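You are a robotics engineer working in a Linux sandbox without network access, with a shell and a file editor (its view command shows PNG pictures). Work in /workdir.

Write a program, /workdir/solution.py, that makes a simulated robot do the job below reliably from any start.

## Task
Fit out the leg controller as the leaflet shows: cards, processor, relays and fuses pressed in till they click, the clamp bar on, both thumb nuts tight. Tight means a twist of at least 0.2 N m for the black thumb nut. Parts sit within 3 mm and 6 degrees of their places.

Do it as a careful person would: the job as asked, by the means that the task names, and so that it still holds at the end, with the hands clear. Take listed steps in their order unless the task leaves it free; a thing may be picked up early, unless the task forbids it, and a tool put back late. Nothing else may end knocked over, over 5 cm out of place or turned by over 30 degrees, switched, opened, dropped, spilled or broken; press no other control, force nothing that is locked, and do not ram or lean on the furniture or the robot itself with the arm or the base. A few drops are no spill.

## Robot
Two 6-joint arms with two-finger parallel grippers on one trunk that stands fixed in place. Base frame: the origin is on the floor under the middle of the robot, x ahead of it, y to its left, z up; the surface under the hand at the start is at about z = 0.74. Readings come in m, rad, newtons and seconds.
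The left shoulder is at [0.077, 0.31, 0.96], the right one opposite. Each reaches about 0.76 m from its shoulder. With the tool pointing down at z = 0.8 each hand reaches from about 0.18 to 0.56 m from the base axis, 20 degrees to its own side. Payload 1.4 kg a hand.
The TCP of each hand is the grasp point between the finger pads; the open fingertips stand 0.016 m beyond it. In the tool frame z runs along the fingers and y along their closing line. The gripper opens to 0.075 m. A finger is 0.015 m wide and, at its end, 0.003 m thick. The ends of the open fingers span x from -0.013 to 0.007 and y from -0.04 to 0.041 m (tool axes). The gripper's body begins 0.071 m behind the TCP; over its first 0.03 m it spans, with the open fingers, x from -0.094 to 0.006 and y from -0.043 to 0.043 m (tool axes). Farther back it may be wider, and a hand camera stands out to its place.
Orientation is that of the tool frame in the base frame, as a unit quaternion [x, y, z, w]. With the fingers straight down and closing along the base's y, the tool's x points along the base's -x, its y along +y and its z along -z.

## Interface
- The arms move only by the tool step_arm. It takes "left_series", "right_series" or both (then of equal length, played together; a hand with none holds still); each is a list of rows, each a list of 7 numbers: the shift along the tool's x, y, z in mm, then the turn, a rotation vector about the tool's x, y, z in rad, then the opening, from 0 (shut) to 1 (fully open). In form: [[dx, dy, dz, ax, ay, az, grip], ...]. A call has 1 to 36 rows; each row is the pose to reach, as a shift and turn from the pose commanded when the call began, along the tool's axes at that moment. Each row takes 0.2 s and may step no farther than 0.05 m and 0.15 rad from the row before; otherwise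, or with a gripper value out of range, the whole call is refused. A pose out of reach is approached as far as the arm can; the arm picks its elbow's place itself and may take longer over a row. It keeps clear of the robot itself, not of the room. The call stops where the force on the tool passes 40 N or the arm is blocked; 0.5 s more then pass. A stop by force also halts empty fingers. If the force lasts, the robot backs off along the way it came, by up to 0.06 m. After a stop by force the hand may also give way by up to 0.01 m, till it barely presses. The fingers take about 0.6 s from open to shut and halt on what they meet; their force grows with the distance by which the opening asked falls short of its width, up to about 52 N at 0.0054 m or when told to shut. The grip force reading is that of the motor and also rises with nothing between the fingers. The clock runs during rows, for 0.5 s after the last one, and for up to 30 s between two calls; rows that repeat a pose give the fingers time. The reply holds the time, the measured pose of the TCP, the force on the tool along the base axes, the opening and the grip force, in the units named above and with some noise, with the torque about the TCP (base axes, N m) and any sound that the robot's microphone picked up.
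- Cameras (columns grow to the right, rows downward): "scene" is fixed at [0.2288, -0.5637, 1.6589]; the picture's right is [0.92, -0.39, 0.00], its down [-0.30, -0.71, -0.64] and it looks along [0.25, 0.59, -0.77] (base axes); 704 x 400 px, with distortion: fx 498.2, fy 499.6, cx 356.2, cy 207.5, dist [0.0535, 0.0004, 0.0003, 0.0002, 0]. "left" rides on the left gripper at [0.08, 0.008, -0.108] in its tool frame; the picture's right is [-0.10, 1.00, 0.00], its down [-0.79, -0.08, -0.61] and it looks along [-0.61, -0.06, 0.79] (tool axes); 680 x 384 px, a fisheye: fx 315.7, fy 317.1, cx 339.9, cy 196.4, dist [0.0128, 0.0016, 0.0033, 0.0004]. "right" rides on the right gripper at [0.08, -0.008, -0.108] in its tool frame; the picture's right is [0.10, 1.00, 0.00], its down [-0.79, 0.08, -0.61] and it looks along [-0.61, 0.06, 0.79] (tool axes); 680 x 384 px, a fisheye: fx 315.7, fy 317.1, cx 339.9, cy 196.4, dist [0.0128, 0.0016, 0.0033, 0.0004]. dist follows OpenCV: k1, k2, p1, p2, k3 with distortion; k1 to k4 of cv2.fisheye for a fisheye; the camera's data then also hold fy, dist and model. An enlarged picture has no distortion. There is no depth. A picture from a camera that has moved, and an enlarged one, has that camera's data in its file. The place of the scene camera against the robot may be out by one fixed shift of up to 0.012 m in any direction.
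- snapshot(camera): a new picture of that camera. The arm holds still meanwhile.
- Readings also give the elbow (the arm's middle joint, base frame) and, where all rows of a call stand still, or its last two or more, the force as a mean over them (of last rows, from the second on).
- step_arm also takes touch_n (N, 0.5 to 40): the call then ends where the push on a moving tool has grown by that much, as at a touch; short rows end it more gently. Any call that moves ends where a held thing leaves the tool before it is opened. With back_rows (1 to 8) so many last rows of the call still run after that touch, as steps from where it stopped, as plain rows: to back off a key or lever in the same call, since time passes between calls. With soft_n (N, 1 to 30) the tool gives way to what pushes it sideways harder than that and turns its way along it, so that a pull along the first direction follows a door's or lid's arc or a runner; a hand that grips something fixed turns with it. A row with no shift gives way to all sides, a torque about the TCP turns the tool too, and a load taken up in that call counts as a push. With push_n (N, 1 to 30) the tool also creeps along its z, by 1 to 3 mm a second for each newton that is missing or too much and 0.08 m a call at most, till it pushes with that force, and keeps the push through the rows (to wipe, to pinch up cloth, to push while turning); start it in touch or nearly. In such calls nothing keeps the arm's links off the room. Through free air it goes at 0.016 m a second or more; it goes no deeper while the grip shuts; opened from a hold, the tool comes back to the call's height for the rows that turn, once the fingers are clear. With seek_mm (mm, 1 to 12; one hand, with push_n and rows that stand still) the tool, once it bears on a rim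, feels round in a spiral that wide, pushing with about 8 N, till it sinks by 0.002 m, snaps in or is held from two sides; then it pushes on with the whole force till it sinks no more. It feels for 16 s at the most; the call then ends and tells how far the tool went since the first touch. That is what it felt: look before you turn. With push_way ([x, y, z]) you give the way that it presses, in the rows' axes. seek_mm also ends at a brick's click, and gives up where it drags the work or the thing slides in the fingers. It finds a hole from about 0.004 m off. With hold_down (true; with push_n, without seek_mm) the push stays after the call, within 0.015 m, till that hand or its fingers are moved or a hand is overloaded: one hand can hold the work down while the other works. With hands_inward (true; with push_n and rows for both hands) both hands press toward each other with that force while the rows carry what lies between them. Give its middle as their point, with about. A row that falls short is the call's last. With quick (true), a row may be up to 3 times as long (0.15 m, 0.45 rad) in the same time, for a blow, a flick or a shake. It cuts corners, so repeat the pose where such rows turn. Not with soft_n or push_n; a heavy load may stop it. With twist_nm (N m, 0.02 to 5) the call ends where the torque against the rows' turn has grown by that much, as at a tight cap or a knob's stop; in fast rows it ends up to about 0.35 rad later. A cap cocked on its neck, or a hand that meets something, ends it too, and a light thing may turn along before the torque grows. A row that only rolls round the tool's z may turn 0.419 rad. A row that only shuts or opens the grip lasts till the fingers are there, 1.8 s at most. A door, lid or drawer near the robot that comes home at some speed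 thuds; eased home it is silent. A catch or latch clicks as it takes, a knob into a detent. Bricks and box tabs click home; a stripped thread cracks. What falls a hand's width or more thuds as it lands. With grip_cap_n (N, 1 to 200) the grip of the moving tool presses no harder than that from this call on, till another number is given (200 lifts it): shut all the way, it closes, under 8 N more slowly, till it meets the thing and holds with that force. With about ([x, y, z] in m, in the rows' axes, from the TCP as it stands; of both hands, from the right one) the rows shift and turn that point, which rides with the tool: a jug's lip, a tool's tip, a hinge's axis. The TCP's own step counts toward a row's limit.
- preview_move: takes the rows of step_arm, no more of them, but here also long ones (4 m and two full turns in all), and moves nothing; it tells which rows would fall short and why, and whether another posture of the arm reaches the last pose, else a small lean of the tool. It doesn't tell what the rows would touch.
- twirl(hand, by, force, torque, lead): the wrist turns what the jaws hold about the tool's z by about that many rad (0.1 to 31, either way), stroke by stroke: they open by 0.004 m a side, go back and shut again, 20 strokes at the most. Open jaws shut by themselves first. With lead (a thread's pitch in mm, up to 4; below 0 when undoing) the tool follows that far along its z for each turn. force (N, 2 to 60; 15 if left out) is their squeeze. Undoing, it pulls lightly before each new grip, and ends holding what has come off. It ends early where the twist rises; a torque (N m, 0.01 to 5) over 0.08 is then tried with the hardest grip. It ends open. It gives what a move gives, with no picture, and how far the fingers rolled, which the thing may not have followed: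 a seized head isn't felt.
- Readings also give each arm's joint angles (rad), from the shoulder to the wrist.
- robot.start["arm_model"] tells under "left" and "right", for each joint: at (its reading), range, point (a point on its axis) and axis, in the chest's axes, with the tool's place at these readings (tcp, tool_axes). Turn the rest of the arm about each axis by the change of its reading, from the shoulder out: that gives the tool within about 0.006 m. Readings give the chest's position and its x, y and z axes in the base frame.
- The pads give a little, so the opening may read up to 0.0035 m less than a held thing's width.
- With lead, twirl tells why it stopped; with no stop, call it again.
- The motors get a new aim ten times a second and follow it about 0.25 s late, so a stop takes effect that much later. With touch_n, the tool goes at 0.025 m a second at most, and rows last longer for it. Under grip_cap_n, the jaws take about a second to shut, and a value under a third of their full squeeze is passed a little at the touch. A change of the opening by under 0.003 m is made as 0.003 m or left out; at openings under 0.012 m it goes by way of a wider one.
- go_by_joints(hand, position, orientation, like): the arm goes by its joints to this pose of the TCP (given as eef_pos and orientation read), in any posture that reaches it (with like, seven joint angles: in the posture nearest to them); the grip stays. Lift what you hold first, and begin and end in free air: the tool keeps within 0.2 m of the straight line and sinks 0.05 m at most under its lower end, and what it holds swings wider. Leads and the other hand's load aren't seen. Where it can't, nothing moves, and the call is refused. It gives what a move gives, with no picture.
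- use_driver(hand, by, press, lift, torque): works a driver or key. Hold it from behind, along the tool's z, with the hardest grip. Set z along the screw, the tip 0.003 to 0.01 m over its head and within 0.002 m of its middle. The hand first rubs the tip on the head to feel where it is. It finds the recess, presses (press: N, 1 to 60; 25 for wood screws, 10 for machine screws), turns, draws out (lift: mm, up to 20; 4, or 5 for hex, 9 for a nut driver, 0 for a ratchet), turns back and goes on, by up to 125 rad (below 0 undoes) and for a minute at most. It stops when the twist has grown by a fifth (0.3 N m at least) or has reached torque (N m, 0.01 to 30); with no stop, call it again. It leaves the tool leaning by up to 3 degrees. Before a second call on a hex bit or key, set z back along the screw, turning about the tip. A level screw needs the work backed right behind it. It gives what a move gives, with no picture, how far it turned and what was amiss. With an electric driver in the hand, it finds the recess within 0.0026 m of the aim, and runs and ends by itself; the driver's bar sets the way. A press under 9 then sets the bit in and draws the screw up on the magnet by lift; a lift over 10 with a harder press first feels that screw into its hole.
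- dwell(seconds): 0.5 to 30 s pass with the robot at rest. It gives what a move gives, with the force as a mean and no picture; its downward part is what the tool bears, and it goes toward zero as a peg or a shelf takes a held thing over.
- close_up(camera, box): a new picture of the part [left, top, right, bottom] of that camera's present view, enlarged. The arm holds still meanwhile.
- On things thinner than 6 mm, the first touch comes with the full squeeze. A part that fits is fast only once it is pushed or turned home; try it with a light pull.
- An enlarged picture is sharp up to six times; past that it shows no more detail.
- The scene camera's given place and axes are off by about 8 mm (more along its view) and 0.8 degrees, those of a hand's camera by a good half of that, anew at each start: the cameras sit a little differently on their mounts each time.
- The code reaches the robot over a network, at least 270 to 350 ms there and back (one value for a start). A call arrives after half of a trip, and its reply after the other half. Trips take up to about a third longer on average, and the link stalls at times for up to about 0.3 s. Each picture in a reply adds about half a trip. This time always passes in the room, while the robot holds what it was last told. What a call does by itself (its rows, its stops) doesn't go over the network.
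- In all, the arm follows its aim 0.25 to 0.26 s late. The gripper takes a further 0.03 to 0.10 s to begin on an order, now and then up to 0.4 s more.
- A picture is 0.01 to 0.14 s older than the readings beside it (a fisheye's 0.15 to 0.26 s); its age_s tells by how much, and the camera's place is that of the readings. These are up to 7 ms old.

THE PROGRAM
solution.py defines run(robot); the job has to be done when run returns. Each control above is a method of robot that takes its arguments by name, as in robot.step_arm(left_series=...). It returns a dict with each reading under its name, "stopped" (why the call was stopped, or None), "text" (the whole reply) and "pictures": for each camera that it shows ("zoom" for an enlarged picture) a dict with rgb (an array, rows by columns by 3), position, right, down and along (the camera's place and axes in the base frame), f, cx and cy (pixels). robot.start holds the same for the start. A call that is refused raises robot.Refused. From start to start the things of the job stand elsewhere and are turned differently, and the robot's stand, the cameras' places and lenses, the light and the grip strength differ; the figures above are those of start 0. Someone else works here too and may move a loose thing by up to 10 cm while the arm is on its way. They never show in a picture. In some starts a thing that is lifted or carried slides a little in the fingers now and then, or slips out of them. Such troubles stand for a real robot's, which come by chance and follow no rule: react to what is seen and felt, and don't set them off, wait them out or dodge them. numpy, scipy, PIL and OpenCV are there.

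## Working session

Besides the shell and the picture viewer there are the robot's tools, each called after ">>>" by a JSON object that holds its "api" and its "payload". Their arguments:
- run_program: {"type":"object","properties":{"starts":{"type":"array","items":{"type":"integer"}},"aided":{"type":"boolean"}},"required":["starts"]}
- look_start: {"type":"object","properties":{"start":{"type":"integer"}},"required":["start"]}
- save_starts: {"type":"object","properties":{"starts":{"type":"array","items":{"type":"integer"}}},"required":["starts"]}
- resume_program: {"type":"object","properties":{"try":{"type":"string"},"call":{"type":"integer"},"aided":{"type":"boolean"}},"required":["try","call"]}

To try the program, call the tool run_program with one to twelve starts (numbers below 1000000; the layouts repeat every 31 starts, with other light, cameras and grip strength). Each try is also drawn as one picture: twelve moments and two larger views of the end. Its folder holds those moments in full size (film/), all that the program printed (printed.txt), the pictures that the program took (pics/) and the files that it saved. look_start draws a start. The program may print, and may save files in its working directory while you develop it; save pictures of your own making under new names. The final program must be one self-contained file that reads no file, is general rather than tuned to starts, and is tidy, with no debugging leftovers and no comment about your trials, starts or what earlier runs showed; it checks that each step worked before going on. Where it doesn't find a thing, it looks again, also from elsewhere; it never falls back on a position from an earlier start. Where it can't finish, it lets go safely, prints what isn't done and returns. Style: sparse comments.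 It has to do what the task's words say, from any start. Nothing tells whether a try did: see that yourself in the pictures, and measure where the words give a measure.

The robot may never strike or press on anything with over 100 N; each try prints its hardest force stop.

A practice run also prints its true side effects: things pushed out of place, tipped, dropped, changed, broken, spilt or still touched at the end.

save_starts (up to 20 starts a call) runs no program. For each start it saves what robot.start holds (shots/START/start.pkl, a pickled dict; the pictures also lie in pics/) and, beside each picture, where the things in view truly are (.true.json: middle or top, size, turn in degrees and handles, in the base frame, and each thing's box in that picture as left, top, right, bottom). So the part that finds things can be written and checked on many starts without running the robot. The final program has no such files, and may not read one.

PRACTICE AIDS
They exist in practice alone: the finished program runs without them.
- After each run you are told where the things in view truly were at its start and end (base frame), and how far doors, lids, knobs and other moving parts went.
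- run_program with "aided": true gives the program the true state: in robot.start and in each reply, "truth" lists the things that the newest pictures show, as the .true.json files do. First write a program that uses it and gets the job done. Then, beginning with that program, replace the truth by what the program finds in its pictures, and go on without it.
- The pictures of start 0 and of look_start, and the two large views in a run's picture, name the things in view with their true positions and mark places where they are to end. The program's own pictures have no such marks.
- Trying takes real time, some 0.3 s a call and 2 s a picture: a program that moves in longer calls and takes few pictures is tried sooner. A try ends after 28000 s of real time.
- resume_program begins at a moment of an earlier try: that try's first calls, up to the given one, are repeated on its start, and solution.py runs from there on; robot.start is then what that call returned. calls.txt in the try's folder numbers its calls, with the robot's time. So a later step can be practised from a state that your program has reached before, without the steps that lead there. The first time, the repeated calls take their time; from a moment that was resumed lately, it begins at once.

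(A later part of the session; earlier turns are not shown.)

```bash
cd /workdir && cat src/55_grasps.py src/65_hands.py
```

```text
# ---------------------------------------------------------------- grasps, and the way from hand to hand

HANDOVER_COST = 3.0
RELEASE = 4.0    # how far each finger opens to let go
EYE = (80.0, 0.0, -108.0)
NUT_WIDTH, PITCH, STROKE_STEP = 25.4, 1.0, 0.115
NUT_TWIST = 0.33    # N m, beyond the wrist's friction


class Grasps:
    """Poses of the tool in a part's frame; alike ones are of the same `sort`."""

    def __init__(self, T, width, cost, lever, sort):
        self.T, self.width, self.cost, self.lever, self.sort = T, width, cost, lever, sort

    def __len__(self):
        return len(self.cost)

    def __getitem__(self, i):
        return Grasps(self.T[i], self.width[i], self.cost[i], self.lever[i], self.sort[i])

    def costing(self, cost):
        return Grasps(self.T, self.width, cost, self.lever, self.sort)

    @staticmethod
    def joined(sets):
        return Grasps(*[np.concatenate([getattr(g, a) for g in sets]) for a in ('T', 'width', 'cost', 'lever', 'sort')])

    def under(self, symmetries):
        return Grasps.joined([Grasps(S @ self.T, self.width, self.cost, self.lever, self.sort * 32 + k)
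                              for k, S in enumerate(symmetries)])

    def varied(self, count):
        """The cheapest grasp of each sort, cheapest first."""
        order = np.argsort(self.cost, kind='stable')[:np.isfinite(self.cost).sum()]
        return self[order[np.sort(np.unique(self.sort[order], return_index=True)[1])[:count]]]


def face_grasps(kind, number, axis, ranges, cost):
    low, high = np.array(ranges, float).T
    middle, width, across = (low + high) / 2, high[axis] - low[axis], np.eye(3)[axis]
    lines = [np.linspace(a, b, min(int((b - a) / 1.5), 60) + 1) if k != axis and b - a > 2 else [(a + b) / 2]
             for k, (a, b) in enumerate(ranges)]
    face = np.array(list(itertools.product(*lines))) - middle
    pitch = max(3.0, (high - low).max() / 16)
    wire, sets = kind.model.wire(2.5), []
    for k, side in itertools.product(range(24), (1, -1)):
        R = frame(rot(across * k * 15 * DEG) @ np.roll(across, 1), side * across)
        x, _, z = (face @ R).T
        reach = x.max() // pitch + 2
        spots = np.array([(a, 0, z.min() + depth - TIP_Z) for a in np.arange(-reach, reach + 1) * pitch
                          for depth in (5, 6.2, 7.4, 8.6, 10, 12, 14, 17, 20, 24, 28) if depth < np.ptp(z) + 8])
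        x, z = x - spots[:, :1], z - spots[:, 2:]
        touched = (z < TIP_Z - 1.2) & (z > -12) & (x < FINGER_EDGE - 1.2) & (x > swept_edge(z) + 1.6)
        share = touched / (touched.sum(1, keepdims=True) + 1e-9)
        centre = share @ face
        size = np.sqrt(np.maximum(share @ (face * face).sum(1) - (centre * centre).sum(1), 0))
        finger, body = hand_distance(((wire - middle) @ R)[None] - spots[:, None], width)
        i = np.flatnonzero((size > 1.9) & (finger.min(1) > -0.75) & (body.min(1) > 8))
        for spare in (1.5, 5.5):
            poses = poses_of(np.tile(R, (len(i), 1, 1)), middle + spots[i] @ R.T)
            i = i[kind.model.distance(hand_at(poses, width + 2 * spare, FINGER_POINTS)).min(1, initial=9) > 0.9]
        lever = np.linalg.norm((centre[i] + middle - kind.model.centre * EZ)[:, :2] * (1 - across[:2]), axis=1)
        costs = cost + 3 * np.maximum(1 - size[i] / 5, 0) + 0.6 * np.linalg.norm(centre[i], axis=1) / kind.model.radius
        place = np.round(centre[i] @ R / (2 * pitch)) @ [1, 0, 40] + 400
        sets.append(Grasps(poses_of(np.tile(R, (len(i), 1, 1)), middle + spots[i] @ R.T), np.full(len(i), width),
                           costs, lever, ((number * 24 + k) * 2 + (side > 0)) * 1000 + place.astype(int)))
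    return Grasps.joined(sets)


@functools.lru_cache(None)
def grasps_of(kind):
    return Grasps.joined([face_grasps(kind, number, *face) for number, face in enumerate(kind.faces)])


def alike(poses, others):
    """Which poses are nearly the same as one of the others."""
    return ((np.einsum('nij,kij->nk', poses[:, :3, :3], others[:, :3, :3]) > 2.85) &
            (np.linalg.norm(poses[:, None, :3, 3] - others[:, :3, 3], axis=2) < 12)).any(1)


def posture_costs(arm, poses, ways=()):
    """What it costs the arm to reach each pose and to leave it by the given shifts; inf where it cannot."""
    margin = arm.joints(poses)[1]
    for way in ways:
        margin = np.minimum(margin, arm.joints(poses_of(poses[:, :3, :3], poses[:, :3, 3] + way))[1] + 0.04)
    return np.where(margin > 0.06, 8 * np.maximum(0.25 - margin, 0), np.inf)


def way_up(poses):
    """The steepest direction that lies between the fingers."""
    y = poses[..., :3, 1]
    return unit(EZ - y * y[..., 2:] - 0.01 * poses[..., :3, 2])


def pick_costs(arm, heights, poses, widths):
    """What it costs to shut the fingers at each pose, and how far each finger should stand off beforehand."""
    ways = way_up(poses)
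    cost = posture_costs(arm, poses, [45 * ways, 45 * EZ]) + 3 * poses[:, 2, 1] ** 2 + 0.4 * (1 + poses[:, 2, 2])
    i = np.flatnonzero(np.isfinite(cost) & (poses[:, 2, 2] < 0.05) & (ways[:, 2] > 0.5))
    i = i[heights.above(hand_at(poses[i], widths[i] + 4, TIP_POINTS)).min(1) > 0.4]
    cost[i] += heights.crowding(poses[i], widths[i] + 8)
    i = i[np.isfinite(cost[i])]
    play, stand_off = np.full(len(poses), -1.0), np.zeros(len(poses))
    for spare in (2.0, 3.0, 4.0, 5.5):
        room = np.minimum(heights.room(poses[i], widths[i] + 2 * spare) + 0.3, spare - 0.5)
        better = i[room > play[i]]
        play[better], stand_off[better] = room[room > play[i]], spare
        i = i[(room >= spare - 0.5)]
    i = np.flatnonzero(play > 0)
    aslant = i[ways[i, 2] < 0.98]
    for back in (6, 14, 28):
        raised = poses_of(poses[aslant, :3, :3], poses[aslant, :3, 3] + back * ways[aslant])
        play[aslant[heights.room(raised, widths[aslant] + 2 * stand_off[aslant]) < 0]] = -1
    cost[i] += 0.6 * np.maximum(1.5 - heights.above(hand_at(poses[i], widths[i] + 2 * stand_off[i],
                                                             FINGER_POINTS)).min(1), 0)
    return np.where(play > 0, cost + np.interp(play, [0.3, 1.3, 2.4, 3.5, 5], [5, 2.2, 0.9, 0.3, 0]), np.inf), stand_off


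def blindness(grasps):
    """What it costs to hold the bar so that neither hole shows between the camera and the fingers."""
    x, _, z = spread(np.linalg.inv(grasps), [(x, 0, BAR_HEIGHT / 2) for x, _ in POSTS]).T
    return np.interp(np.arctan2(80 - x, z + 108) / DEG, [4, 8, 26, 32], [2.5, 0, 0, 2.5]).min(0)


def lean_costs(poses):
    lean = 1 + poses[:, 2, 2]
    return 3 * lean + 12 * lean ** 2


def view_costs(heights, poses, target):
    """What it costs that the camera has a flat or hidden view of a point from each tool pose."""
    eyes = spread(poses, [EYE])[:, 0]
    return np.interp(unit(eyes - target)[:, 2], [0.14, 0.39, 0.6], [3, 0.5, 0]) + 1.2 * ~heights.in_sight(eyes, target)


def seat_costs(arm, heights, kind, seat, grasps, slack=0.0):
    """What it costs to set a part on a seat with each grasp, for each way round that it fits.

    With `slack`, the fingers need only take the part to that far above its seat.
    """
    seat = shifted(seat, slack * EZ)
    poses = (seat @ kind.symmetries[:, None] @ grasps.T).reshape(-1, 4, 4)
    widths = np.tile(grasps.width, len(kind.symmetries))
    cost = np.full(len(poses), np.inf)
    i = np.flatnonzero(poses[:, 2, 2] < 0.05)
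    cost[i] = posture_costs(arm, poses[i], [EZ * (kind.travel + 25), 35 * way_up(poses[i])]) + lean_costs(poses[i])
    cost[i[heights.above(hand_at(poses[i], widths[i], TIP_POINTS)).min(1, initial=0) < 0]] = np.inf
    i = np.flatnonzero(np.isfinite(cost))
    cost[i] += heights.crowding(poses[i], widths[i] + 2 * RELEASE)
    play = np.minimum(heights.room(poses[i], widths[i] + 2 * RELEASE) + 1, heights.room(poses[i], widths[i]))
    over = heights.above(hand_at(poses[i], widths[i], FINGER_POINTS)).min(1, initial=np.inf)
    cost[i] += np.where((play > 0) & (over > 1.5), np.interp(play, [1, 2, 3, 5], [2.5, 1, 0.4, 0]), np.inf)
    cost[i] += np.interp(over, [1.5, 3, 5], [1.2, 0.4, 0])
    if kind is BARS:
        cost += np.tile(blindness(grasps.T), len(kind.symmetries))
    else:
        landed = (kind.travel + 6) * EZ
        cost[i] += view_costs(heights, poses_of(poses[i, :3, :3], poses[i, :3, 3] + landed), seat[:3, 3] + landed)
    return cost.reshape(len(kind.symmetries), -1) + grasps.cost + grasps.lever * kind.fussiness


def fingertip_pose(arms, heights, point):
    """The best way to press down on a point with the shut fingers: (arm, the tool's pose)."""
    R = np.array([rot(EZ * turn) @ rot(EY * lean) @ rot(EX * side) @ DOWN for turn in np.arange(24) * 15 * DEG
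                  for lean in np.arange(-45, 46, 7.5) * DEG for side in (0, -0.25, 0.25)])
    tips = np.c_[0.35 - 5.85 * np.clip(8 * R[:, 2, 0], -1, 1), np.zeros(len(R)), np.full(len(R), TIP_Z)]
    poses = poses_of(R, point - np.einsum('nij,nj->ni', R, tips))
    wrists = spread(poses, [-TCP_IN_WRIST - [0, 0, WRIST]])[:, 0]
    cost = heights.crowding(poses, 0) + lean_costs(poses) + np.linalg.norm((wrists - point)[:, :2], axis=1) / 60
    cost[heights.above(hand_at(poses, 0, FINGER_POINTS), 2).min(1) < 2] = np.inf
    costs = np.array([cost + posture_costs(arm, poses, [35 * EZ]) for arm in arms])
    if np.isinf(costs.min()):
        raise Trouble('a part cannot be pressed from above')
    k, i = np.unravel_index(costs.argmin(), costs.shape)
    return arms[k], poses[i]


def nut_strokes(arms, heights, seat):
    """The best way to turn a nut on its seat: (arm, the tool's poses along one clockwise stroke)."""
    turns = np.array([pose(rot(-EZ * k * STROKE_STEP)) for k in range(2 * round(2 * math.pi / STROKE_STEP))])
    options = []
    for arm, lean in itertools.product(arms, np.arange(-60, 61, 7.5) * DEG):
        R = rot(EY * lean) @ DOWN
        poses = seat @ turns @ pose(R, 10.5 * EZ - 10 * R[:, 2])
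        cost = posture_costs(arm, poses, [8 * EZ, 35 * EZ]) + heights.crowding(poses, NUT_WIDTH + 12)
        cost[heights.above(hand_at(poses, NUT_WIDTH + 12, FINGER_POINTS)).min(1) < 1] = np.inf
        for n in range(4, 22):
            each = np.lib.stride_tricks.sliding_window_view(cost, n).max(1)
            i = int(each.argmin())
            options.append((each[i] + 4 / ((n - 2) * STROKE_STEP) + 3 * lean ** 2, arm, poses[i:i + n]))
    cost, arm, poses = min(options, key=lambda option: option[0])
    if np.isinf(cost):
        raise Trouble('a thumb nut cannot be reached')
    return arm, poses


def handover_costs(grasp, takers):
    """What it costs to take a part, with each of several grasps, from a hand that holds it so."""
    play = hands_apart(grasp.T, grasp.width, takers.T, takers.width, RELEASE)
    return np.where(play > 1.5, HANDOVER_COST + np.interp(play, [1.5, 3, 6], [3, 1, 0]), np.inf)


TURNS = Rotation.random(500, random_state=1).as_matrix()
MEETING_PLACES = np.array(list(itertools.product((340, 400, 460), (-90, 0, 90), (860, 930))), float)


def meeting(giver, taker, heights, held, taken):
    """The pose of a part at which one hand can take it from the other, and what that costs."""
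    def costs(poses):
        cost = 0.008 * np.abs(poses[:, 2, 3] - TABLE - 115)
        for arm, grasp in ((giver, held), (taker, taken)):
            tool = poses @ grasp.T
            cost += posture_costs(arm, tool, [-55 * tool[:, :3, 2]]) + 0.5 * np.maximum(tool[:, 2, 2], 0)
        for i in np.argsort(cost)[:min(40, np.isfinite(cost).sum())]:
            tools = np.array([backed(poses[i] @ g.T, d) for g in (held, taken) for d in (0, 55)])
            pts = hand_at(tools, 50, HAND_POINTS)
            links = [arm_links(arm.hand, arm.joints_at(T)[0]) for arm, T in ((giver, tools[0]), (taker, tools[2]))]
            if heights.above(pts, 14).min() > 35 and pts[..., 0].min() > 200 and \
                    np.linalg.norm(links[0][:, None] - links[1], axis=2).min() > 130:
                return poses[i], cost[i]
        return None, np.inf

    T, cost = costs(poses_of(np.repeat(TURNS, len(MEETING_PLACES), 0), np.tile(MEETING_PLACES, (len(TURNS), 1))))
    jitter = np.random.default_rng(0).normal(size=(400, 6))
    for scale in (1.0, 0.5) * (T is not None):
        near = poses_of(Rotation.from_rotvec(jitter[:, :3] * 0.2 * scale).as_matrix() @ T[:3, :3],
                        T[:3, 3] + jitter[:, 3:] * 20 * scale)
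        T, cost = min((T, cost), costs(near), key=lambda option: option[1])
    return T, max(cost, 0)


class Route:
    """The cheapest ways to get a part of one kind onto one of the given seats."""

    def __init__(self, arms, heights, kind, seats, failed=()):
        self.arms, self.heights, self.kind, self.seats, self.failed = arms, heights, kind, seats, failed
        self.grasps = grasps_of(kind)
        self.direct = {arm: self.seat_costs(arm, self.grasps).min((0, 1)) + self.shunning(arm, self.grasps)
                       for arm in arms}
        self.ends = {}

    def shunning(self, arm, grasps):
        """What it costs that grasps are like those with which this arm has failed."""
        cost = np.zeros(len(grasps))
        for hand, T in self.failed:
            cost += 2.0 * (hand == arm.hand) * alike(grasps.T, self.kind.symmetries @ T)
        return cost

    def other(self, arm):
        return self.arms[1 - self.arms.index(arm)]

    def seat_costs(self, arm, grasps, slack=0.0):
        return np.array([seat_costs(arm, self.heights, self.kind, seat, grasps, slack) for seat in self.seats])

    def all_round(self, grasps, count):
        grasps = grasps.varied(count)
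        return grasps.under(self.kind.symmetries).varied(2 * count) if self.kind.round else grasps

    def takers(self, arm, handovers):
        """Grasps of this arm with what it costs to finish from each, with so many more handovers."""
        if (arm, handovers) not in self.ends:
            if handovers == 0:
                ends = self.all_round(self.grasps.costing(self.direct[arm]), 260)
            else:
                onward = self.takers(self.other(arm), handovers - 1)[:120]
                ends = self.all_round(self.grasps, 500)
                ends = ends[np.random.default_rng(0).permutation(len(ends))[:150]]
                cost = [(handover_costs(ends[i], onward) + onward.cost).min(initial=np.inf) for i in range(len(ends))]
                ends = ends.costing(ends.cost + cost + 1 + self.shunning(arm, ends)).varied(150)
            self.ends[arm, handovers] = ends
        return self.ends[arm, handovers]

    def handover(self, giver, holds, bound):
        """The cheapest of these holds to be handed on, if under `bound`: (cost, hold, the taker's grasp, where)."""
        best, taker = (bound, None, None, None), self.other(giver)
        for more in range(3):
            if not len(holds) or holds.cost[0] + (HANDOVER_COST + 1) * (more + 1) > best[0]:
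                break
            takers, pairs = self.takers(taker, more), []
            limit = best[0]
            for i in range(len(holds)):
                some = np.flatnonzero(holds.cost[i] + HANDOVER_COST + takers.cost < limit)
                costs = holds.cost[i] + handover_costs(holds[i], takers[some]) + takers.cost[some]
                pairs += [(costs[j], i, some[j]) for j in np.argsort(costs)[:8] if costs[j] < limit]
                limit = min(limit, costs.min(initial=np.inf) + 3)
            for cost, i, j in sorted(pairs)[:25]:
                if cost + 0.5 < best[0]:
                    T, extra = meeting(giver, taker, self.heights, holds[i], takers[j])
                    if cost + extra < best[0]:
                        best = cost + extra, holds[i], takers[j], T
        return best

    def start(self, part, heights, shunned=()):
        """The cheapest way to pick the part up: (cost, arm, grasp)."""
        grasps = self.grasps.under(self.kind.symmetries) if self.kind.round else self.grasps
        poses, options, picks = part.pose @ grasps.T, [(np.inf, None, None)], {}
        for arm in self.arms:
            cost = pick_costs(arm, heights, poses, grasps.width)[0]
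            for tried in shunned:
                cost += 1.5 * alike(poses, tried[None])
            total = cost + np.resize(self.direct[arm], len(cost))
            options.append((total.min(), arm, grasps[total.argmin()]))
            picks[arm] = grasps.costing(cost + grasps.cost).varied(120)
        for arm in self.arms:
            cost, hold, _, _ = self.handover(arm, picks[arm], min(option[0] for option in options))
            if hold is not None:
                options.append((cost, arm, hold))
        return min(options, key=lambda option: option[0])
# ---------------------------------------------------------------- taking, handing on and letting go

class Handler(Scout):
    def surroundings(self, part, arm):
        """What may hide or border on a part, as this arm's camera sees it."""
        other = self.other(arm)
        hands = [(gripper_model(round(other.gap * 2) / 2), other.pose)] * (norm(other.pose[:3, 3] - part.centre) < 250)
        return self.world.things([part], part.centre, 90 + part.model.radius) + hands

    def sight(self, part, T, view, error):
        """The part's pose in a view, if it is near T; T itself where too little of it shows."""
        model, others = part.model, self.surroundings(part, view.arm)
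        turn = 0.7 if part.arm else [0.25, 0.25, 1.5]
        for starts, reach in (([T], error), (around(T, view, 7), 8), (around(T, view, 14), 9)):
            fit = best_fit(model, starts, [view], others, reach, held=stiffness(turn, [reach / 2, reach / 2, reach / 3]))
            share, area = overlap(model, fit.T, part.kind.colours[0], view, others)
            DEBUG and print('    sight', round(fit.quality, 2), round(fit.seen), round(share, 2), round(area), (fit.centre - apply(T, model.centre)).round(1), round(part.kind.turn(fit.T, T) / DEG, 1))
            if fit.seen > 10 and fit.quality * (0.5 + 0.5 * share) > 0.3:
                return between(T, fit.T, min(fit.seen / 30, 1))
            if area < 60 and fit.seen < 60:
                return T
        if part.arm:
            raise Trouble(f'the {part.kind.name} does not show as expected')
        self.lose(part, 'is not where it was')

    def close_in(self, arm, part, T, grasp, way, error):
        """Bring the open fingers round a part that is near the pose T, by sight; gives its pose."""
        kind, radius = part.kind, 75 + part.model.radius
        T = self.sight(part, T, self.look(arm, (T @ grasp.T)[:3, 3], radius), error)
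        arm.glide(shifted(T @ grasp.T, 22 * way), 13, 5, within=2.5, tries=1)
        T = self.sight(part, T, self.look(arm, (T @ grasp.T)[:3, 3], radius), 2.5)
        goal = T @ grasp.T
        arm.glide(goal, 8, 3, within=1.2)
        miss = arm.pose[:3, 3] - goal[:3, 3]
        DEBUG and print('    miss', (miss @ goal[:3, :3]).round(1))
        if norm(miss) > 4.5:
            raise Trouble(f'the fingers did not get round the {kind.name}')
        return T

    def shut_on(self, arm, part, T, grasp):
        """Shut the fingers on a part at the pose T, which they set square and in their middle."""
        arm.grip(0)
        DEBUG and print('    shut', round(arm.gap, 1), grasp.width)
        if arm.gap < 0.4 * grasp.width:
            raise Trouble(f'the fingers missed the {part.kind.name}')
        held, planned = inv(arm.pose) @ T, inv(grasp.T)
        held = turned(held, np.cross(held[:3, :3] @ grasp.T[:3, 1], EY), np.zeros(3))
        held[1, 3] = planned[1, 3]
        part.arm, part.held, part.width, arm.part = arm, held, grasp.width, part

    def track(self, part, view, fresh=False):
        """Follow a part that may have slid between the fingers; gives how well it then fits the view."""
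        model, tool, others = part.model, part.arm.pose, self.surroundings(part, part.arm)
        x, y, z = tool[:3, :3].T
        error = 2.5 if fresh else 1.5
        along = np.outer(y, y)
        across = np.eye(3) - along
        held = np.linalg.inv(np.block([[(0.6 * DEG) ** 2 * across + (3 * error * DEG) ** 2 * along, 0 * along],
                                       [0 * along, error ** 2 * across + 0.4 ** 2 * along]]))

        def fitted(T, reach, held):
            fit = fit_pose(model, T, [view], others, reach, held)
            return self.world.score(part.kind, fit, others), fit

        unmoved, first = fitted(part.pose, 1.2, stiffness(0.5, 0.3))
        score, fit = fitted(part.pose, 2.5, held)
        if score < 0.35:
            starts = [shifted(turned(part.pose, y * a * DEG, tool[:3, 3] + 8 * z), d)
                      for a in (0, -18, 18) for d in (0, -7 * x, 7 * x, -7 * z, 7 * z)]
            slid = max((fitted(start, 5, held) for start in starts), key=lambda found: found[0])
            if slid[0] > max(1.3 * score + 0.06, 0.3):
                score, fit = slid
        better = score > max(unmoved + (0 if fresh else 0.06 + 3 / (first.seen + 1)), 0.15)
        DEBUG and print('    hold', round(unmoved, 2), round(score, 2), round(fit.seen), fmt(inv(part.pose) @ fit.T) if better else '', round(part.arm.gap, 1))
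        if better:
            part.held = inv(tool) @ fit.T
        return max(score, unmoved)

    def check_hold(self, part, fresh=False):
        """See, in free air, whether and how the part sits in the fingers."""
        arm, kind = part.arm, part.kind
        if arm.empty:
            self.lose(part, 'has left the fingers')
        view = self.look(arm, arm.pose[:3, 3], 50 + part.model.radius)
        score = self.track(part, view, fresh)
        as_thick = part.width - 3.6 < arm.gap < part.width + 1
        if kind is not BARS and (score < 0.3 or not as_thick):
            found = self.world.recognise(kind, part.centre, [view], self.surroundings(part, arm), [part.pose])
            held = inv(arm.pose) @ found.T
            if found.score > max(1.3 * score + 0.08, 0.42 if as_thick else 0.25) and \
                    (kind.round or np.abs(held[1, :3]).max() > 0.98):
                DEBUG and print('    rehold', round(found.score, 2), fmt(inv(part.pose) @ found.T))
                part.held, score = held, found.score
        if not as_thick:
            part.width = arm.gap + 1
            if score < 0.25:
                raise Awkward(f'the {kind.name} sits askew in the fingers')

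    def let_go(self, arm, width, distance=40):
        """Open the fingers a little and draw them away."""
        arm.relax()
        self.release(arm)
        arm.grip(width + 2 * RELEASE)
        start = arm.pose
        self.withdraw(arm, way_up(start), distance)

    def withdraw(self, arm, way, distance):
        start = arm.pose
        steps = [d for d in (1, 3, 6, 10, 15, 21, 28, 36, 45, 55) if d < distance] + [distance]
        aims = [shifted(start, d * way) for d in steps]
        arm.play([arm.command(T) for T in aims if arm.joints_at(T)[1] > -0.03] or [arm.aim])

    def pick(self, part, arm, grasp):
        goal = part.T @ grasp.T
        way = way_up(goal)
        stand_off = pick_costs(arm, self.heights(part), goal[None], np.array([grasp.width]))[1][0]
        part.tried.append(goal)
        self.park(self.other(arm))
        arm.opening = min(grasp.width + 2 * stand_off, FULL_GAP)
        self.go(arm, shifted(goal, 45 * way))
        part.T = self.close_in(arm, part, part.T, grasp, way, 4)
        self.shut_on(arm, part, part.T, grasp)
        self.withdraw(arm, EZ, 45)
        arm.play([arm.aim] * 2)
        self.check_hold(part, fresh=True)

    def hand_over(self, part, grasp, T):
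        giver, taker = part.arm, self.other(part.arm)
        self.park(taker)
        self.go(giver, T @ inv(part.held))
        before, width = part.held, part.width
        self.check_hold(part)
        if norm(apply(inv(before) @ part.held, part.model.centre) - part.model.centre) > 1.5:
            return
        goal = part.pose @ grasp.T
        taker.opening = min(grasp.width + 2 * RELEASE, FULL_GAP)
        self.go(taker, backed(goal, 55))
        try:
            T = self.close_in(taker, part, part.pose, grasp, -goal[:3, 2], 6)
            self.shut_on(taker, part, T, grasp)
        except Trouble:
            self.failed[part.kind].append((taker.hand, grasp.T))
            taker.grip(grasp.width + 2 * RELEASE)
            self.withdraw(taker, -taker.pose[:3, 2], 55)
            raise
        giver.part = None
        giver.grip(width + 2 * RELEASE)
        self.withdraw(giver, -giver.pose[:3, 2], 55)
        self.park(giver)
        taker.play([taker.aim])
        self.check_hold(part, fresh=True)

    def set_down(self, part):
        """Lay a held part on a clear spot of the table, on a side that it stays on if that can be."""
        arm, kind, heights = part.arm, part.kind, self.heights()
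        wire = kind.model.wire(4.0)
        spots = np.array(list(itertools.product(range(360, 620, 20), range(-440, 441, 20), [TABLE + 1])), float)
        lying, shaky = [], []
        for way in kind.tumbled(np.eye(4)) + [pose(DOWN) @ part.held]:
            pts = apply(way, wire)
            foot = pts[pts[:, 2] < pts[:, 2].min() + 1.2]
            T = shifted(way, -apply(way, kind.body) * [1, 1, 0] - pts[:, 2].min() * EZ)
            lying += [pose(rot(EZ * k * math.pi / 6)) @ T for k in range(12)]
            shaky += [np.ptp(foot[:, :2], axis=0).min() < 0.25 * np.ptp(pts[:, 2])] * 12
        for room, lift in itertools.product((60, 30, 10), (0, 5, 10)):
            ring = np.array([(r * math.cos(a), r * math.sin(a), 0) for a in np.arange(24) * math.pi / 12
                             for r in np.linspace(0, kind.model.radius + room, 8)])
            clear = spots[heights.above(spots[:, None] + ring, 8).min(1) > 0]
            clear = clear[np.argsort(np.linalg.norm(clear - [440, SIDE[arm.hand] * 120, TABLE], axis=1))[:60:3]]
            if len(clear):
                poses = np.array([shifted(T, spot + lift * EZ) for spot in clear for T in lying]) @ inv(part.held)
                cost = pick_costs(arm, heights, poses, np.full(len(poses), part.width))[0] + 4 * np.tile(shaky, len(clear))
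                if np.isfinite(cost.min()):
                    goal = poses[cost.argmin()]
                    self.park(self.other(arm))
                    self.go(arm, shifted(goal, 45 * EZ))
                    arm.glide(shifted(goal, -EZ), 12, 4, within=1.5)
                    self.let_go(arm, part.width)
                    return
        raise Trouble(f'there is no place to lay the {kind.name}')
```

```bash
cd /workdir && cat src/40_arm.py src/60_moves.py
```

```text
# ---------------------------------------------------------------- the arms

HANDS = ('left', 'right')
SIDE = {'left': 1, 'right': -1}
DOWN = np.diag([-1.0, 1.0, -1.0])
FULL_GAP = 75.0
BASE_PLAY = 0.15 * DEG
JOINT_STIFFNESS = np.array([80, 80, 80, 10, 10, 10]) * 1000.0    # N mm / rad
MOST_BEND = 0.31    # rad; a tool that trails its command by more counts as blocked


class Trouble(Exception):
    """A step did not work as meant."""


class Awkward(Trouble):
    """A part cannot be fitted as it is held."""


class Lost(Trouble):
    """A part is no longer at `point`."""

    def __init__(self, text, point):
        super().__init__(text)
        self.point = point


def camera_pose(picture):
    u, _, v = np.linalg.svd(np.column_stack([picture['right'], picture['down'], picture['along']]))
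    return pose(u @ v, np.array(picture['position']) * 1000)


def tool_pose(reply, hand):
    return pose(Rotation.from_quat(reply[hand + '_orientation']).as_matrix(),
                np.array(reply[hand + '_eef_pos']) * 1000)


class Estimate:
    """A Kalman filter over both arms' errors and the places of the things that lie flat on the table.

    Per arm: joint offsets, a shift of the whole arm, a shift of the tool, and the joints' passing play.
    """
    OFFSET, SHIFT, TOOL, PLAY = slice(0, 6), slice(6, 9), slice(9, 12), slice(12, 18)
    PLAY_SD = np.array([0.1, 0.15, 0.25, 0.25, 0.15, 0.12]) * DEG
    BEND_SD = np.r_[np.array([0.05, 0.1, 0.1, 0.2, 0.15, 0.1]) * DEG, 1.0, 1.0, 1.2]
    MARKS = (CHASSIS, CARD_BOARD, FUSE_BOARD)

    def __init__(self):
        arm = np.r_[np.array([1, 1.2, 1.2, 3, 2, 4]) * DEG, 10, 10, 5, 1, 0.5, 1, self.PLAY_SD]
        self.x = np.zeros(45)
        self.P = np.diag(np.r_[arm, arm, np.ones(9)] ** 2)
        self.found = {}
        self.touched = False

    @staticmethod
    def of_arm(hand):
        return 18 * HANDS.index(hand) + np.arange(18)

    def of_mark(self, model):
        return 36 + 3 * self.MARKS.index(model) + np.arange(3)

    def place(self, model):
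        turn, x, y = self.x[self.of_mark(model)]
        return pose(rot(EZ * turn), [x, y, TABLE])

    def add(self, model, T):
        i = self.of_mark(model)
        self.x[i] = yaw_of(T), T[0, 3], T[1, 3]
        self.fix(model)
        self.P[i, i] = (10 * DEG) ** 2, 40 ** 2, 40 ** 2
        self.found[model] = True

    def loosen(self, model, shift, turn):
        i = self.of_mark(model)
        self.P[i, i] += np.array([turn * DEG, shift, shift]) ** 2

    def touch(self):
        """Work on the chassis may have shifted it."""
        self.touched = True
        self.loosen(CHASSIS, 0.5, 0.15)

    def fix(self, model):
        i = self.of_mark(model)
        self.P[i], self.P[:, i] = 0, 0

    def moved(self, hand, change):
        """After a move the joints' play is partly new, and the arm bends a little otherwise."""
        i = self.of_arm(hand)[:self.SHIFT.stop]
        self.P[i, i] += self.BEND_SD ** 2 * min(np.abs(change).max(), 1.0)
        i = self.of_arm(hand)[self.PLAY]
        keep = np.exp(-(np.abs(change) + 0.002) / 0.03)
        self.x[i] *= keep
        self.P[i] *= keep[:, None]
        self.P[:, i] *= keep
        self.P[i, i] += self.PLAY_SD ** 2 * (1 - keep ** 2)

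    def jacobian(self, model, hand, q, at):
        """How a mark seems to turn about `at` and to shift, for each error, as that hand's camera sees it."""
        T, points, axes = fk(hand, q)
        J = np.zeros((6, len(self.x)))
        arm, (turn, x, y) = self.of_arm(hand), self.of_mark(model)
        J[:, arm[self.OFFSET]] = J[:, arm[self.PLAY]] = -np.vstack([axes.T, np.cross(axes, at - points).T])
        J[3:, arm[self.SHIFT]], J[3:, arm[self.TOOL]] = -np.eye(3), -T[:3, :3]
        J[2, turn], J[3:, turn] = 1, np.cross(EZ, at - self.place(model)[:3, 3])
        J[3, x] = J[4, y] = 1
        return J

    def update(self, J, error, noise):
        S = J @ self.P @ J.T + noise
        K = self.P @ J.T @ np.linalg.inv(S)
        self.x += K @ error
        self.P -= K @ S @ K.T
        self.P = (self.P + self.P.T) / 2


class Arm:
    def __init__(self, robot, hand, estimate):
        self.robot, self.hand, self.estimate = robot, hand, estimate
        self.reading = self.aim = tool_pose(robot.start, hand)
        self.q = ik(hand, self.reading)[0]
        self.slack = 0.0
        self.mount = self.given_mount = inv(self.reading) @ camera_pose(robot.start['pictures'][hand])
        self.take(robot.start)
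        self.opening = FULL_GAP
        self.heard = ''
        self.gain = np.ones(3)
        self.settled = self.adrift = False
        self.part = None

    def take(self, reply):
        self.gap = reply[self.hand + '_finger_gap'] * 1000
        self.angles = reply[self.hand + '_joint angles']
        self.force = np.array(reply.get(self.hand + '_mean force', reply[self.hand + '_contact_force']))
        self.twist = reply[self.hand + '_wrist_torque'][2]
        self.note(tool_pose(reply, self.hand))

    def note(self, reading):
        q = ik(self.hand, reading)[0]
        self.slack = float(np.clip(self.slack - (q[0] - self.q[0]), -BASE_PLAY, BASE_PLAY))
        self.reading, self.q = reading, q

    def joint_error(self):
        x = self.estimate.x[self.estimate.of_arm(self.hand)]
        return x[Estimate.OFFSET] + x[Estimate.PLAY] + [self.slack, 0, 0, 0, 0, 0]

    def pose_at(self, q):
        """Where the tool truly is at these joint readings."""
        x = self.estimate.x[self.estimate.of_arm(self.hand)]
        T = fk(self.hand, q + self.joint_error())[0]
        return shifted(T, x[Estimate.SHIFT] + T[:3, :3] @ x[Estimate.TOOL])

    @property
    def pose(self):
        return self.pose_at(self.q)

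    def joints(self, poses):
        """The joint readings that put the tool truly at these poses, and their margins."""
        x = self.estimate.x[self.estimate.of_arm(self.hand)]
        R, p = poses[:, :3, :3], poses[:, :3, 3]
        q, margin = ik_many(self.hand, R, p - x[Estimate.SHIFT] - R @ x[Estimate.TOOL], self.joint_error())
        return q, margin

    def joints_at(self, T):
        q, margin = self.joints(T[None])
        return q[0], float(margin[0])

    def command(self, T):
        return fk(self.hand, self.joints_at(T)[0])[0]

    def rows(self, aims):
        back = inv(self.aim)
        grip = float(np.clip(self.opening / FULL_GAP, 0, 1))
        return [[*map(float, np.r_[(back @ T)[:3, 3], rotvec((back @ T)[:3, :3])]), grip] for T in aims]

    def after(self, reply, aim):
        """Take in the reply to a move; gives why it was stopped, if it was."""
        before = self.q
        self.take(reply)
        self.heard += str(reply.get('heard') or '')
        self.aim = self.reading if reply['stopped'] else aim
        if reply['stopped']:
            self.adrift = 'is now the measured one' not in reply['stopped']
        self.estimate.moved(self.hand, self.q - before)
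        DEBUG and (reply['stopped'] or reply.get('heard')) and print('      !', reply['stopped'], reply.get('heard'))
        return reply['stopped']

    def send(self, aims, **options):
        return self.after(self.robot.step_arm(**{self.hand + '_series': self.rows(aims)}, **options), aims[-1])

    def play(self, aims, **options):
        """Run through commanded poses, in as many calls as it takes."""
        for i in range(0, len(aims), 36):
            stopped = self.send(aims[i:i + 36], **options)
            if stopped:
                raise Trouble(f'the {self.hand} arm was {stopped}')

    def straight(self, goal, pace, start=None):
        start = self.aim if start is None else start
        n = int(max(norm(goal[:3, 3] - start[:3, 3]) / pace, angle(goal[:3, :3], start[:3, :3]) / min(0.12, pace / 60)))
        return [between(start, goal, (i + 1) / (n + 1)) for i in range(n + 1)]

    @property
    def empty(self):
        return self.gap < 2.5

    @property
    def lead(self):
        return self.aim[:3, 3] - self.reading[:3, 3]

    def glide(self, T, stride, pace, within=1.0, tries=2):
        """Go to the true pose T in strides, each of which makes up for sag and friction; False if held up."""
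        start, last, free = self.pose, self.q, None
        n = int(norm(T[:3, 3] - start[:3, 3]) / stride) + 1
        for k in range(1, n + tries + 1):
            q = self.joints_at(between(start, T, min(k / n, 1)))[0]
            goal = fk(self.hand, ik(self.hand, self.aim)[0] + q - last + 0.75 * (last - self.q))[0]
            self.play(self.straight(goal, pace if k < n else pace / 2) + [goal])
            last, free = q, self.lead if free is None else free
            DEBUG > 1 and print('        glide', k, n, (self.pose[:3, 3] - between(start, T, min(k / n, 1))[:3, 3]).round(1), self.lead.round(1))
            if norm(self.lead - free) > 10:
                return False
            if k >= n and norm(self.pose[:3, 3] - T[:3, 3]) < within:
                break
        return True

    def feel(self, force, width):
        """Bear down and feel round for a hole; the command, which creeps meanwhile, is then set anew."""
        self.send([self.aim] * 2, push_n=force, seek_mm=width, push_way=[float(c) for c in -self.aim[2, :3]])
        self.aim = self.reading
        self.anchor()

    def pressing(self, T, force, at):
        """The command with which the tool, held at T, pushes down on the point `at` with that force."""
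        q, force = self.joints_at(T)[0], -force * EZ
        torques = jacobian(self.hand, q).T @ np.r_[force, np.cross(at - T[:3, 3], force)]
        return fk(self.hand, q + torques / JOINT_STIFFNESS)[0]

    def push(self, T, force, at):
        """Press down with that force, or with as much of it as the wrist bears; gives whether it was all."""
        bend = angle(self.pressing(T, force, at)[:3, :3], self.command(T)[:3, :3])
        goal = self.pressing(T, force * min(1.0, MOST_BEND / bend), at)
        self.play(self.straight(goal, 6) + [goal] * 2)
        return bend <= MOST_BEND

    def relax(self):
        self.play(self.straight(self.reading, 8) + [self.reading])

    def anchor(self):
        """Give the present aim as an absolute pose, where the robot may have changed the command by itself."""
        reply = self.robot.go_by_joints(hand=self.hand, position=list(map(float, self.aim[:3, 3] / 1000)),
                                        orientation=list(map(float, Rotation.from_matrix(self.aim[:3, :3]).as_quat())),
                                        like=self.angles)
        self.adrift = False
        self.after(reply, self.aim)
        DEBUG and print('      anchored', self.lead.round(1), round(angle(self.aim[:3, :3], self.reading[:3, :3]) / DEG, 1))

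    def sweep(self, goals, hold=0):
        """Move joint by joint through the given joint readings, slowing down at the end."""
        if self.adrift:
            self.anchor()
        way = [ik(self.hand, self.aim)[0]]
        for goal in goals:
            way += list(np.linspace(way[-1], goal, int(np.abs(goal - way[-1]).max() / 0.008) + 2)[1:])
        poses = [fk(self.hand, q)[0] for q in way[::-1]]
        aims, pace = [poses[0]], 0.12
        for T in poses[1:-1]:
            if max(norm(T[:3, 3] - aims[-1][:3, 3]) / 34, angle(T[:3, :3], aims[-1][:3, :3]) / 0.115) > pace:
                aims.append(T)
                pace = min(1.0, pace * 1.8)
        self.play(aims[::-1] + aims[:1] * hold)

    def grip(self, opening, cap=200):
        self.opening = min(opening, FULL_GAP)
        self.play([self.aim], grip_cap_n=cap)

    def screens(self):
        return [(gripper_model(round(self.gap * 2) / 2), inv(self.mount))]

    def look(self, point=None, radius=None):
        """An enlarged picture of what lies within `radius` of a point, or of all that the camera can give."""
        uv, half = np.array([340.0, 194.0]), 190
        if point is not None:
            v = apply(inv(self.pose @ self.mount), point)
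            uv += 316 * math.atan2(math.hypot(v[0], v[1]), v[2]) * unit(v[:2])
            half = int(np.clip(316 * math.atan2(radius, norm(v)), 57, 190))
        u, v = np.clip(uv, half, [680 - half, 384 - half])
        reply = self.robot.close_up(camera=self.hand, box=[int(c) for c in (u - half, v - half, u + half, v + half)])
        self.heard += str(reply.get('heard') or '')
        picture = reply['pictures']['zoom']
        self.given = camera_pose(picture)
        self.note(self.given @ inv(self.given_mount))
        view = View(picture, self.pose @ self.mount, self.gain, self.screens())
        view.arm, view.q = self, self.q
        if point is not None:
            view.distance = min(view.distance, norm(point - view.T[:3, 3]))
        return view

    def calibrate(self):
        """Find where the camera truly sits by looking at the open fingers."""
        self.opening = FULL_GAP
        self.play([self.aim] * 6)
        reading = self.reading
        view = self.look()
        self.given_mount = inv(reading) @ self.given
        self.note(reading)
        view.T, view.screens = self.mount, []
        fit = fit_pose(gripper_model(round(self.gap, 1)), np.eye(4), [view], error=14, held=stiffness(0.5, 6), count=500)
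        if fit.quality > 0.5:
            self.mount = inv(fit.T) @ self.mount
        return fit.quality > 0.5

    def correct(self, model, fit, view, pull=None):
        """Take a fit of a mark into the estimate; `pull` is the information that drew the fit to its known place."""
        known = self.estimate.place(model)
        centre = apply(known, model.centre)
        J = self.estimate.jacobian(model, self.hand, view.q + self.joint_error(), centre)
        noise = np.linalg.inv(fit.info + stiffness(30, 300))
        off = np.r_[rotvec(fit.T[:3, :3] @ known[:3, :3].T), fit.centre - centre]
        if pull is not None:
            off += noise @ pull @ off
        floor = stiffness(0.03, 0.05) if model is CHASSIS else stiffness(0.3, 0.4)
        self.estimate.update(J, off, noise + np.linalg.inv(floor))
        view.T = self.pose_at(view.q) @ self.mount

    def locate(self, model, view, others=()):
        """Correct the estimate, and the view's pose, by a mark as the view shows it."""
        known = self.estimate.place(model)
        centre = apply(known, model.centre)
        J = self.estimate.jacobian(model, self.hand, view.q + self.joint_error(), centre)
        doubt = J @ self.estimate.P @ J.T
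        error = 3 * math.sqrt(np.trace(doubt[3:, 3:]) / 2 + np.trace(doubt[:3, :3]) * 50 ** 2)
        held = np.linalg.inv(doubt * 4)
        fit = fit_pose(model, known, [view], others, np.clip(error, 2.5, 16), held=held, count=500)
        if model is CHASSIS and fit.quality < 0.45 and fit.seen > 100 and self.estimate.touched:
            starts = [shifted(known, [x, y, 0]) for x in (-14, -7, 0, 7, 14) for y in (-14, -7, 0, 7, 14)]
            pushed = best_fit(model, starts, [view], others, 6, held=stiffness([0.4, 0.4, 3], [6, 6, 1.5]), count=400)
            DEBUG and print('      pushed?', round(fit.quality, 2), round(pushed.quality, 2), (pushed.centre - centre).round(1))
            if pushed.quality > max(fit.quality + 0.1, 0.42) and pushed.seen > 100:
                self.estimate.loosen(model, 12, 3)
                self.correct(model, pushed, view)
                return pushed
        if fit.quality > (0.28 if model is CHASSIS else 0.4) and fit.seen > 50:
            self.correct(model, fit, view, held)
        return fit
# ---------------------------------------------------------------- getting about, and looking round

PARKED = {hand: ik(hand, pose(DOWN, [270, SIDE[hand] * 450, 980]))[0] for hand in HANDS}
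UNKNOWN = Model([box((350, 800), (-600, 600), (TABLE, TABLE + STUD_TOP), 'mat')])
SURVEY = [(500, 30), (430, 110), (610, 110), (610, 300), (430, 300), (430, 490), (610, 490)]


class Scout:
    def __init__(self, robot):
        self.robot, self.world = robot, World()
        self.arms = [Arm(robot, hand, self.world.estimate) for hand in HANDS]
        self.failed = {kind: [] for kind in KINDS}
        self.random = np.random.default_rng(0)
        self.surveyed, self.trouble = False, None

    def other(self, arm):
        return self.arms[1 - self.arms.index(arm)]

    def release(self, arm):
        part, arm.part = arm.part, None
        if part:
            part.T, part.arm = part.pose, None

    def lose(self, part, how):
        if part.arm:
            self.release(part.arm)
        self.world.parts.remove(part)
        raise Lost(f'the {part.kind.name} {how}', part.centre)

    def heights(self, *without):
        things = self.world.things([*without, *(arm.part for arm in self.arms)])
        return Heights(things if self.world.parts else things + [(UNKNOWN, np.eye(4))])

    def clearances(self, arm, heights, way):
        """How far the hand and its load stay from everything, along a way through joint readings."""
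        qs = np.vstack([np.linspace(a, b, int(np.abs(b - a).max() / 0.04) + 2) for a, b in zip(way, way[1:])])
        poses = np.array([arm.pose_at(q) for q in qs])
        pts = hand_at(poses, max(arm.gap, arm.opening), HAND_POINTS)
        if arm.part:
            pts = np.concatenate([pts, spread(poses @ arm.part.held, arm.part.model.wire(8.0))], 1)
        other = self.other(arm)
        finger, body = hand_distance(apply(inv(other.pose), pts), other.gap)
        links = np.array([arm_links(arm.hand, q) for q in qs])[:, :, None] - arm_links(other.hand, other.q)
        free = np.minimum.reduce([heights.above(pts, 14), finger, body, pts[..., 0] - 90]).min(1)
        if other.part:
            free = np.minimum(free, np.linalg.norm(pts - other.part.centre, axis=2).min(1) - 15)
        return np.minimum(free, np.linalg.norm(links, axis=3).min((1, 2)) - 100), poses[:, :3, 3]

    def travel(self, arm, goal, hold=3):
        """Go to the given joint readings, over and round all that is in the way."""
        heights, start, up = self.heights(), ik(arm.hand, arm.aim)[0], np.array([0, -1.0, 0, 0, 0, 0])
        ways = [[start, goal]]
        for d in (0.12, 0.25, 0.45):
            ways += [[start, (start + goal) / 2 + d * up, goal], [start, start + d * up, goal + d * up, goal]]
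        back = [arm.joints_at(backed(arm.pose_at(q), 60)) for q in (start, goal)]
        (out, _), (back_in, _) = [(q, m) if m > 0 else (end, 0) for (q, m), end in zip(back, (start, goal))]
        for d in (0, 0.25, 0.45):
            ways.append([start, out, out + d * up, back_in + d * up, back_in, goal])
        ways.append([start, out, out + 0.3 * up, PARKED[arm.hand], back_in + 0.3 * up, back_in, goal])
        shortfalls = []
        for way in ways:
            free, path = self.clearances(arm, heights, way)
            need = np.minimum.reduce([np.full(len(free), 22.0)] + [
                free[k] - 2 + 0.2 * np.linalg.norm(path - path[k], axis=1) for k in (0, -1)])
            shortfalls.append((need - free).max())
            if shortfalls[-1] <= 0:
                break
        DEBUG and len(shortfalls) > 1 and print('      way', np.round(shortfalls))
        if min(shortfalls) > 14 or free[-1] < -12:
            raise Trouble(f'the {arm.hand} arm has no free way')
        arm.sweep(ways[int(np.argmin(shortfalls))][1:], hold)

    def go(self, arm, T, hold=3):
        q, margin = arm.joints_at(T)
        if margin < -0.02:
            raise Trouble(f'a place is out of the {arm.hand} arm\'s reach')
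        self.travel(arm, q, hold)

    def park(self, arm):
        if np.abs(arm.q - PARKED[arm.hand]).max() > 0.15:
            self.travel(arm, PARKED[arm.hand], hold=0)

    def look(self, arm, point=None, radius=None):
        view = arm.look(point, radius)
        self.world.take_bearings(view)
        return view

    def view_of(self, point, distance, radius=None, earlier=(), arms=None):
        """Take a picture of a place with the free hand that is best put for it."""
        heights, eyes = self.heights(), [view.T[:3, 3] for view in earlier]
        options = [(*vantage(arm, heights, point, distance, eyes), arm) for arm in arms or self.arms if not arm.part]
        q, _, arm = min(options, key=lambda o: o[1] - 0.005 * SIDE[o[2].hand] * point[1])
        if q is None:
            raise Trouble('a place cannot be looked at')
        self.park(self.other(arm))
        arm.opening = FULL_GAP
        self.travel(arm, q)
        return self.look(arm, point, radius) if radius else self.look(arm)

    def ready(self):
        """Learn where each camera sits, and clear the table."""
        unsure = [arm for arm in self.arms if not arm.calibrate()]
        for arm in self.arms:
            self.park(arm)
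        for arm in unsure:
            for x, y in SURVEY[::-1]:
                self.view_of(np.array([x, SIDE[arm.hand] * y, TABLE]), 320, arms=[arm])
                if arm.calibrate():
                    break
            self.park(arm)

    def survey(self):
        """Look over the whole bench, each time from other places, and note what is found."""
        world, views, wander = self.world, [], 50 * self.surveyed
        self.surveyed = True
        for arm in sorted(self.arms, key=lambda a: -np.abs(a.q - PARKED[a.hand]).max()):
            for k, (x, y) in enumerate(SURVEY):
                point = np.append([x, SIDE[arm.hand] * y] + wander * self.random.uniform(-1, 1, 2), TABLE + 15)
                views.append(self.view_of(point, 320 if k else 370, earlier=views[-1:] * (wander > 0), arms=[arm]))
                for board in (CARD_BOARD, FUSE_BOARD):
                    if arm.settled and board not in world.estimate.found:
                        world.find_mark(board, views[-1])
        if not all(arm.settled for arm in self.arms):
            raise Trouble('the chassis was not found')
        world.estimate.fix(CHASSIS)
        world.review(views)
        if not world.fixtures:
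            world.find_leaflet(views)
        world.refresh(views)
        world.find_parts(views, *BENCH)

    def search_near(self, point, reach):
        views = []
        for x, y in ((-1, 0), (0, 1), (1, 0), (0, -1)):
            views.append(self.view_of(np.append(point[:2] + 0.4 * reach * np.array([x, y]), TABLE + 15),
                                      200 + reach, earlier=views))
        self.world.refresh(views)
        self.world.find_parts(views, point[:2] - reach - 40, point[:2] + reach + 40)

    def inspect(self, part):
        """Look at a loose part closely from several sides, till it is sure how it lies."""
        world, views, kind = self.world, [], part.kind
        centre = part.centre
        while len(views) < 2 or (len(views) < 4 and (found.score < 0.35 or found.doubt > 0.88)):
            views.append(self.view_of(centre, 170 + part.model.radius, 45 + part.model.radius, views))
            if len(views) > 1:
                others = world.things([part], centre, 50 + part.model.radius)
                if kind is BARS:
                    found = world.refine(kind, part.T, views, others, 8)
                    found.doubt = 0
                else:
                    found = world.recognise(kind, centre, views, others, [part.T])
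                DEBUG and print('    inspect', kind.name, round(found.score, 2), round(found.doubt, 2), fmt(found.T), round(kind.turn(found.T, part.T) / DEG), (found.centre - centre).round(1))
                if found.score < 0.1:
                    break
        if found.score < 0.22:
            self.lose(part, 'is not where it was')
        part.T, part.score = found.T, found.score
        world.refresh(views, [part])
        world.find_parts(views, centre[:2] - 70, centre[:2] + 70)
```

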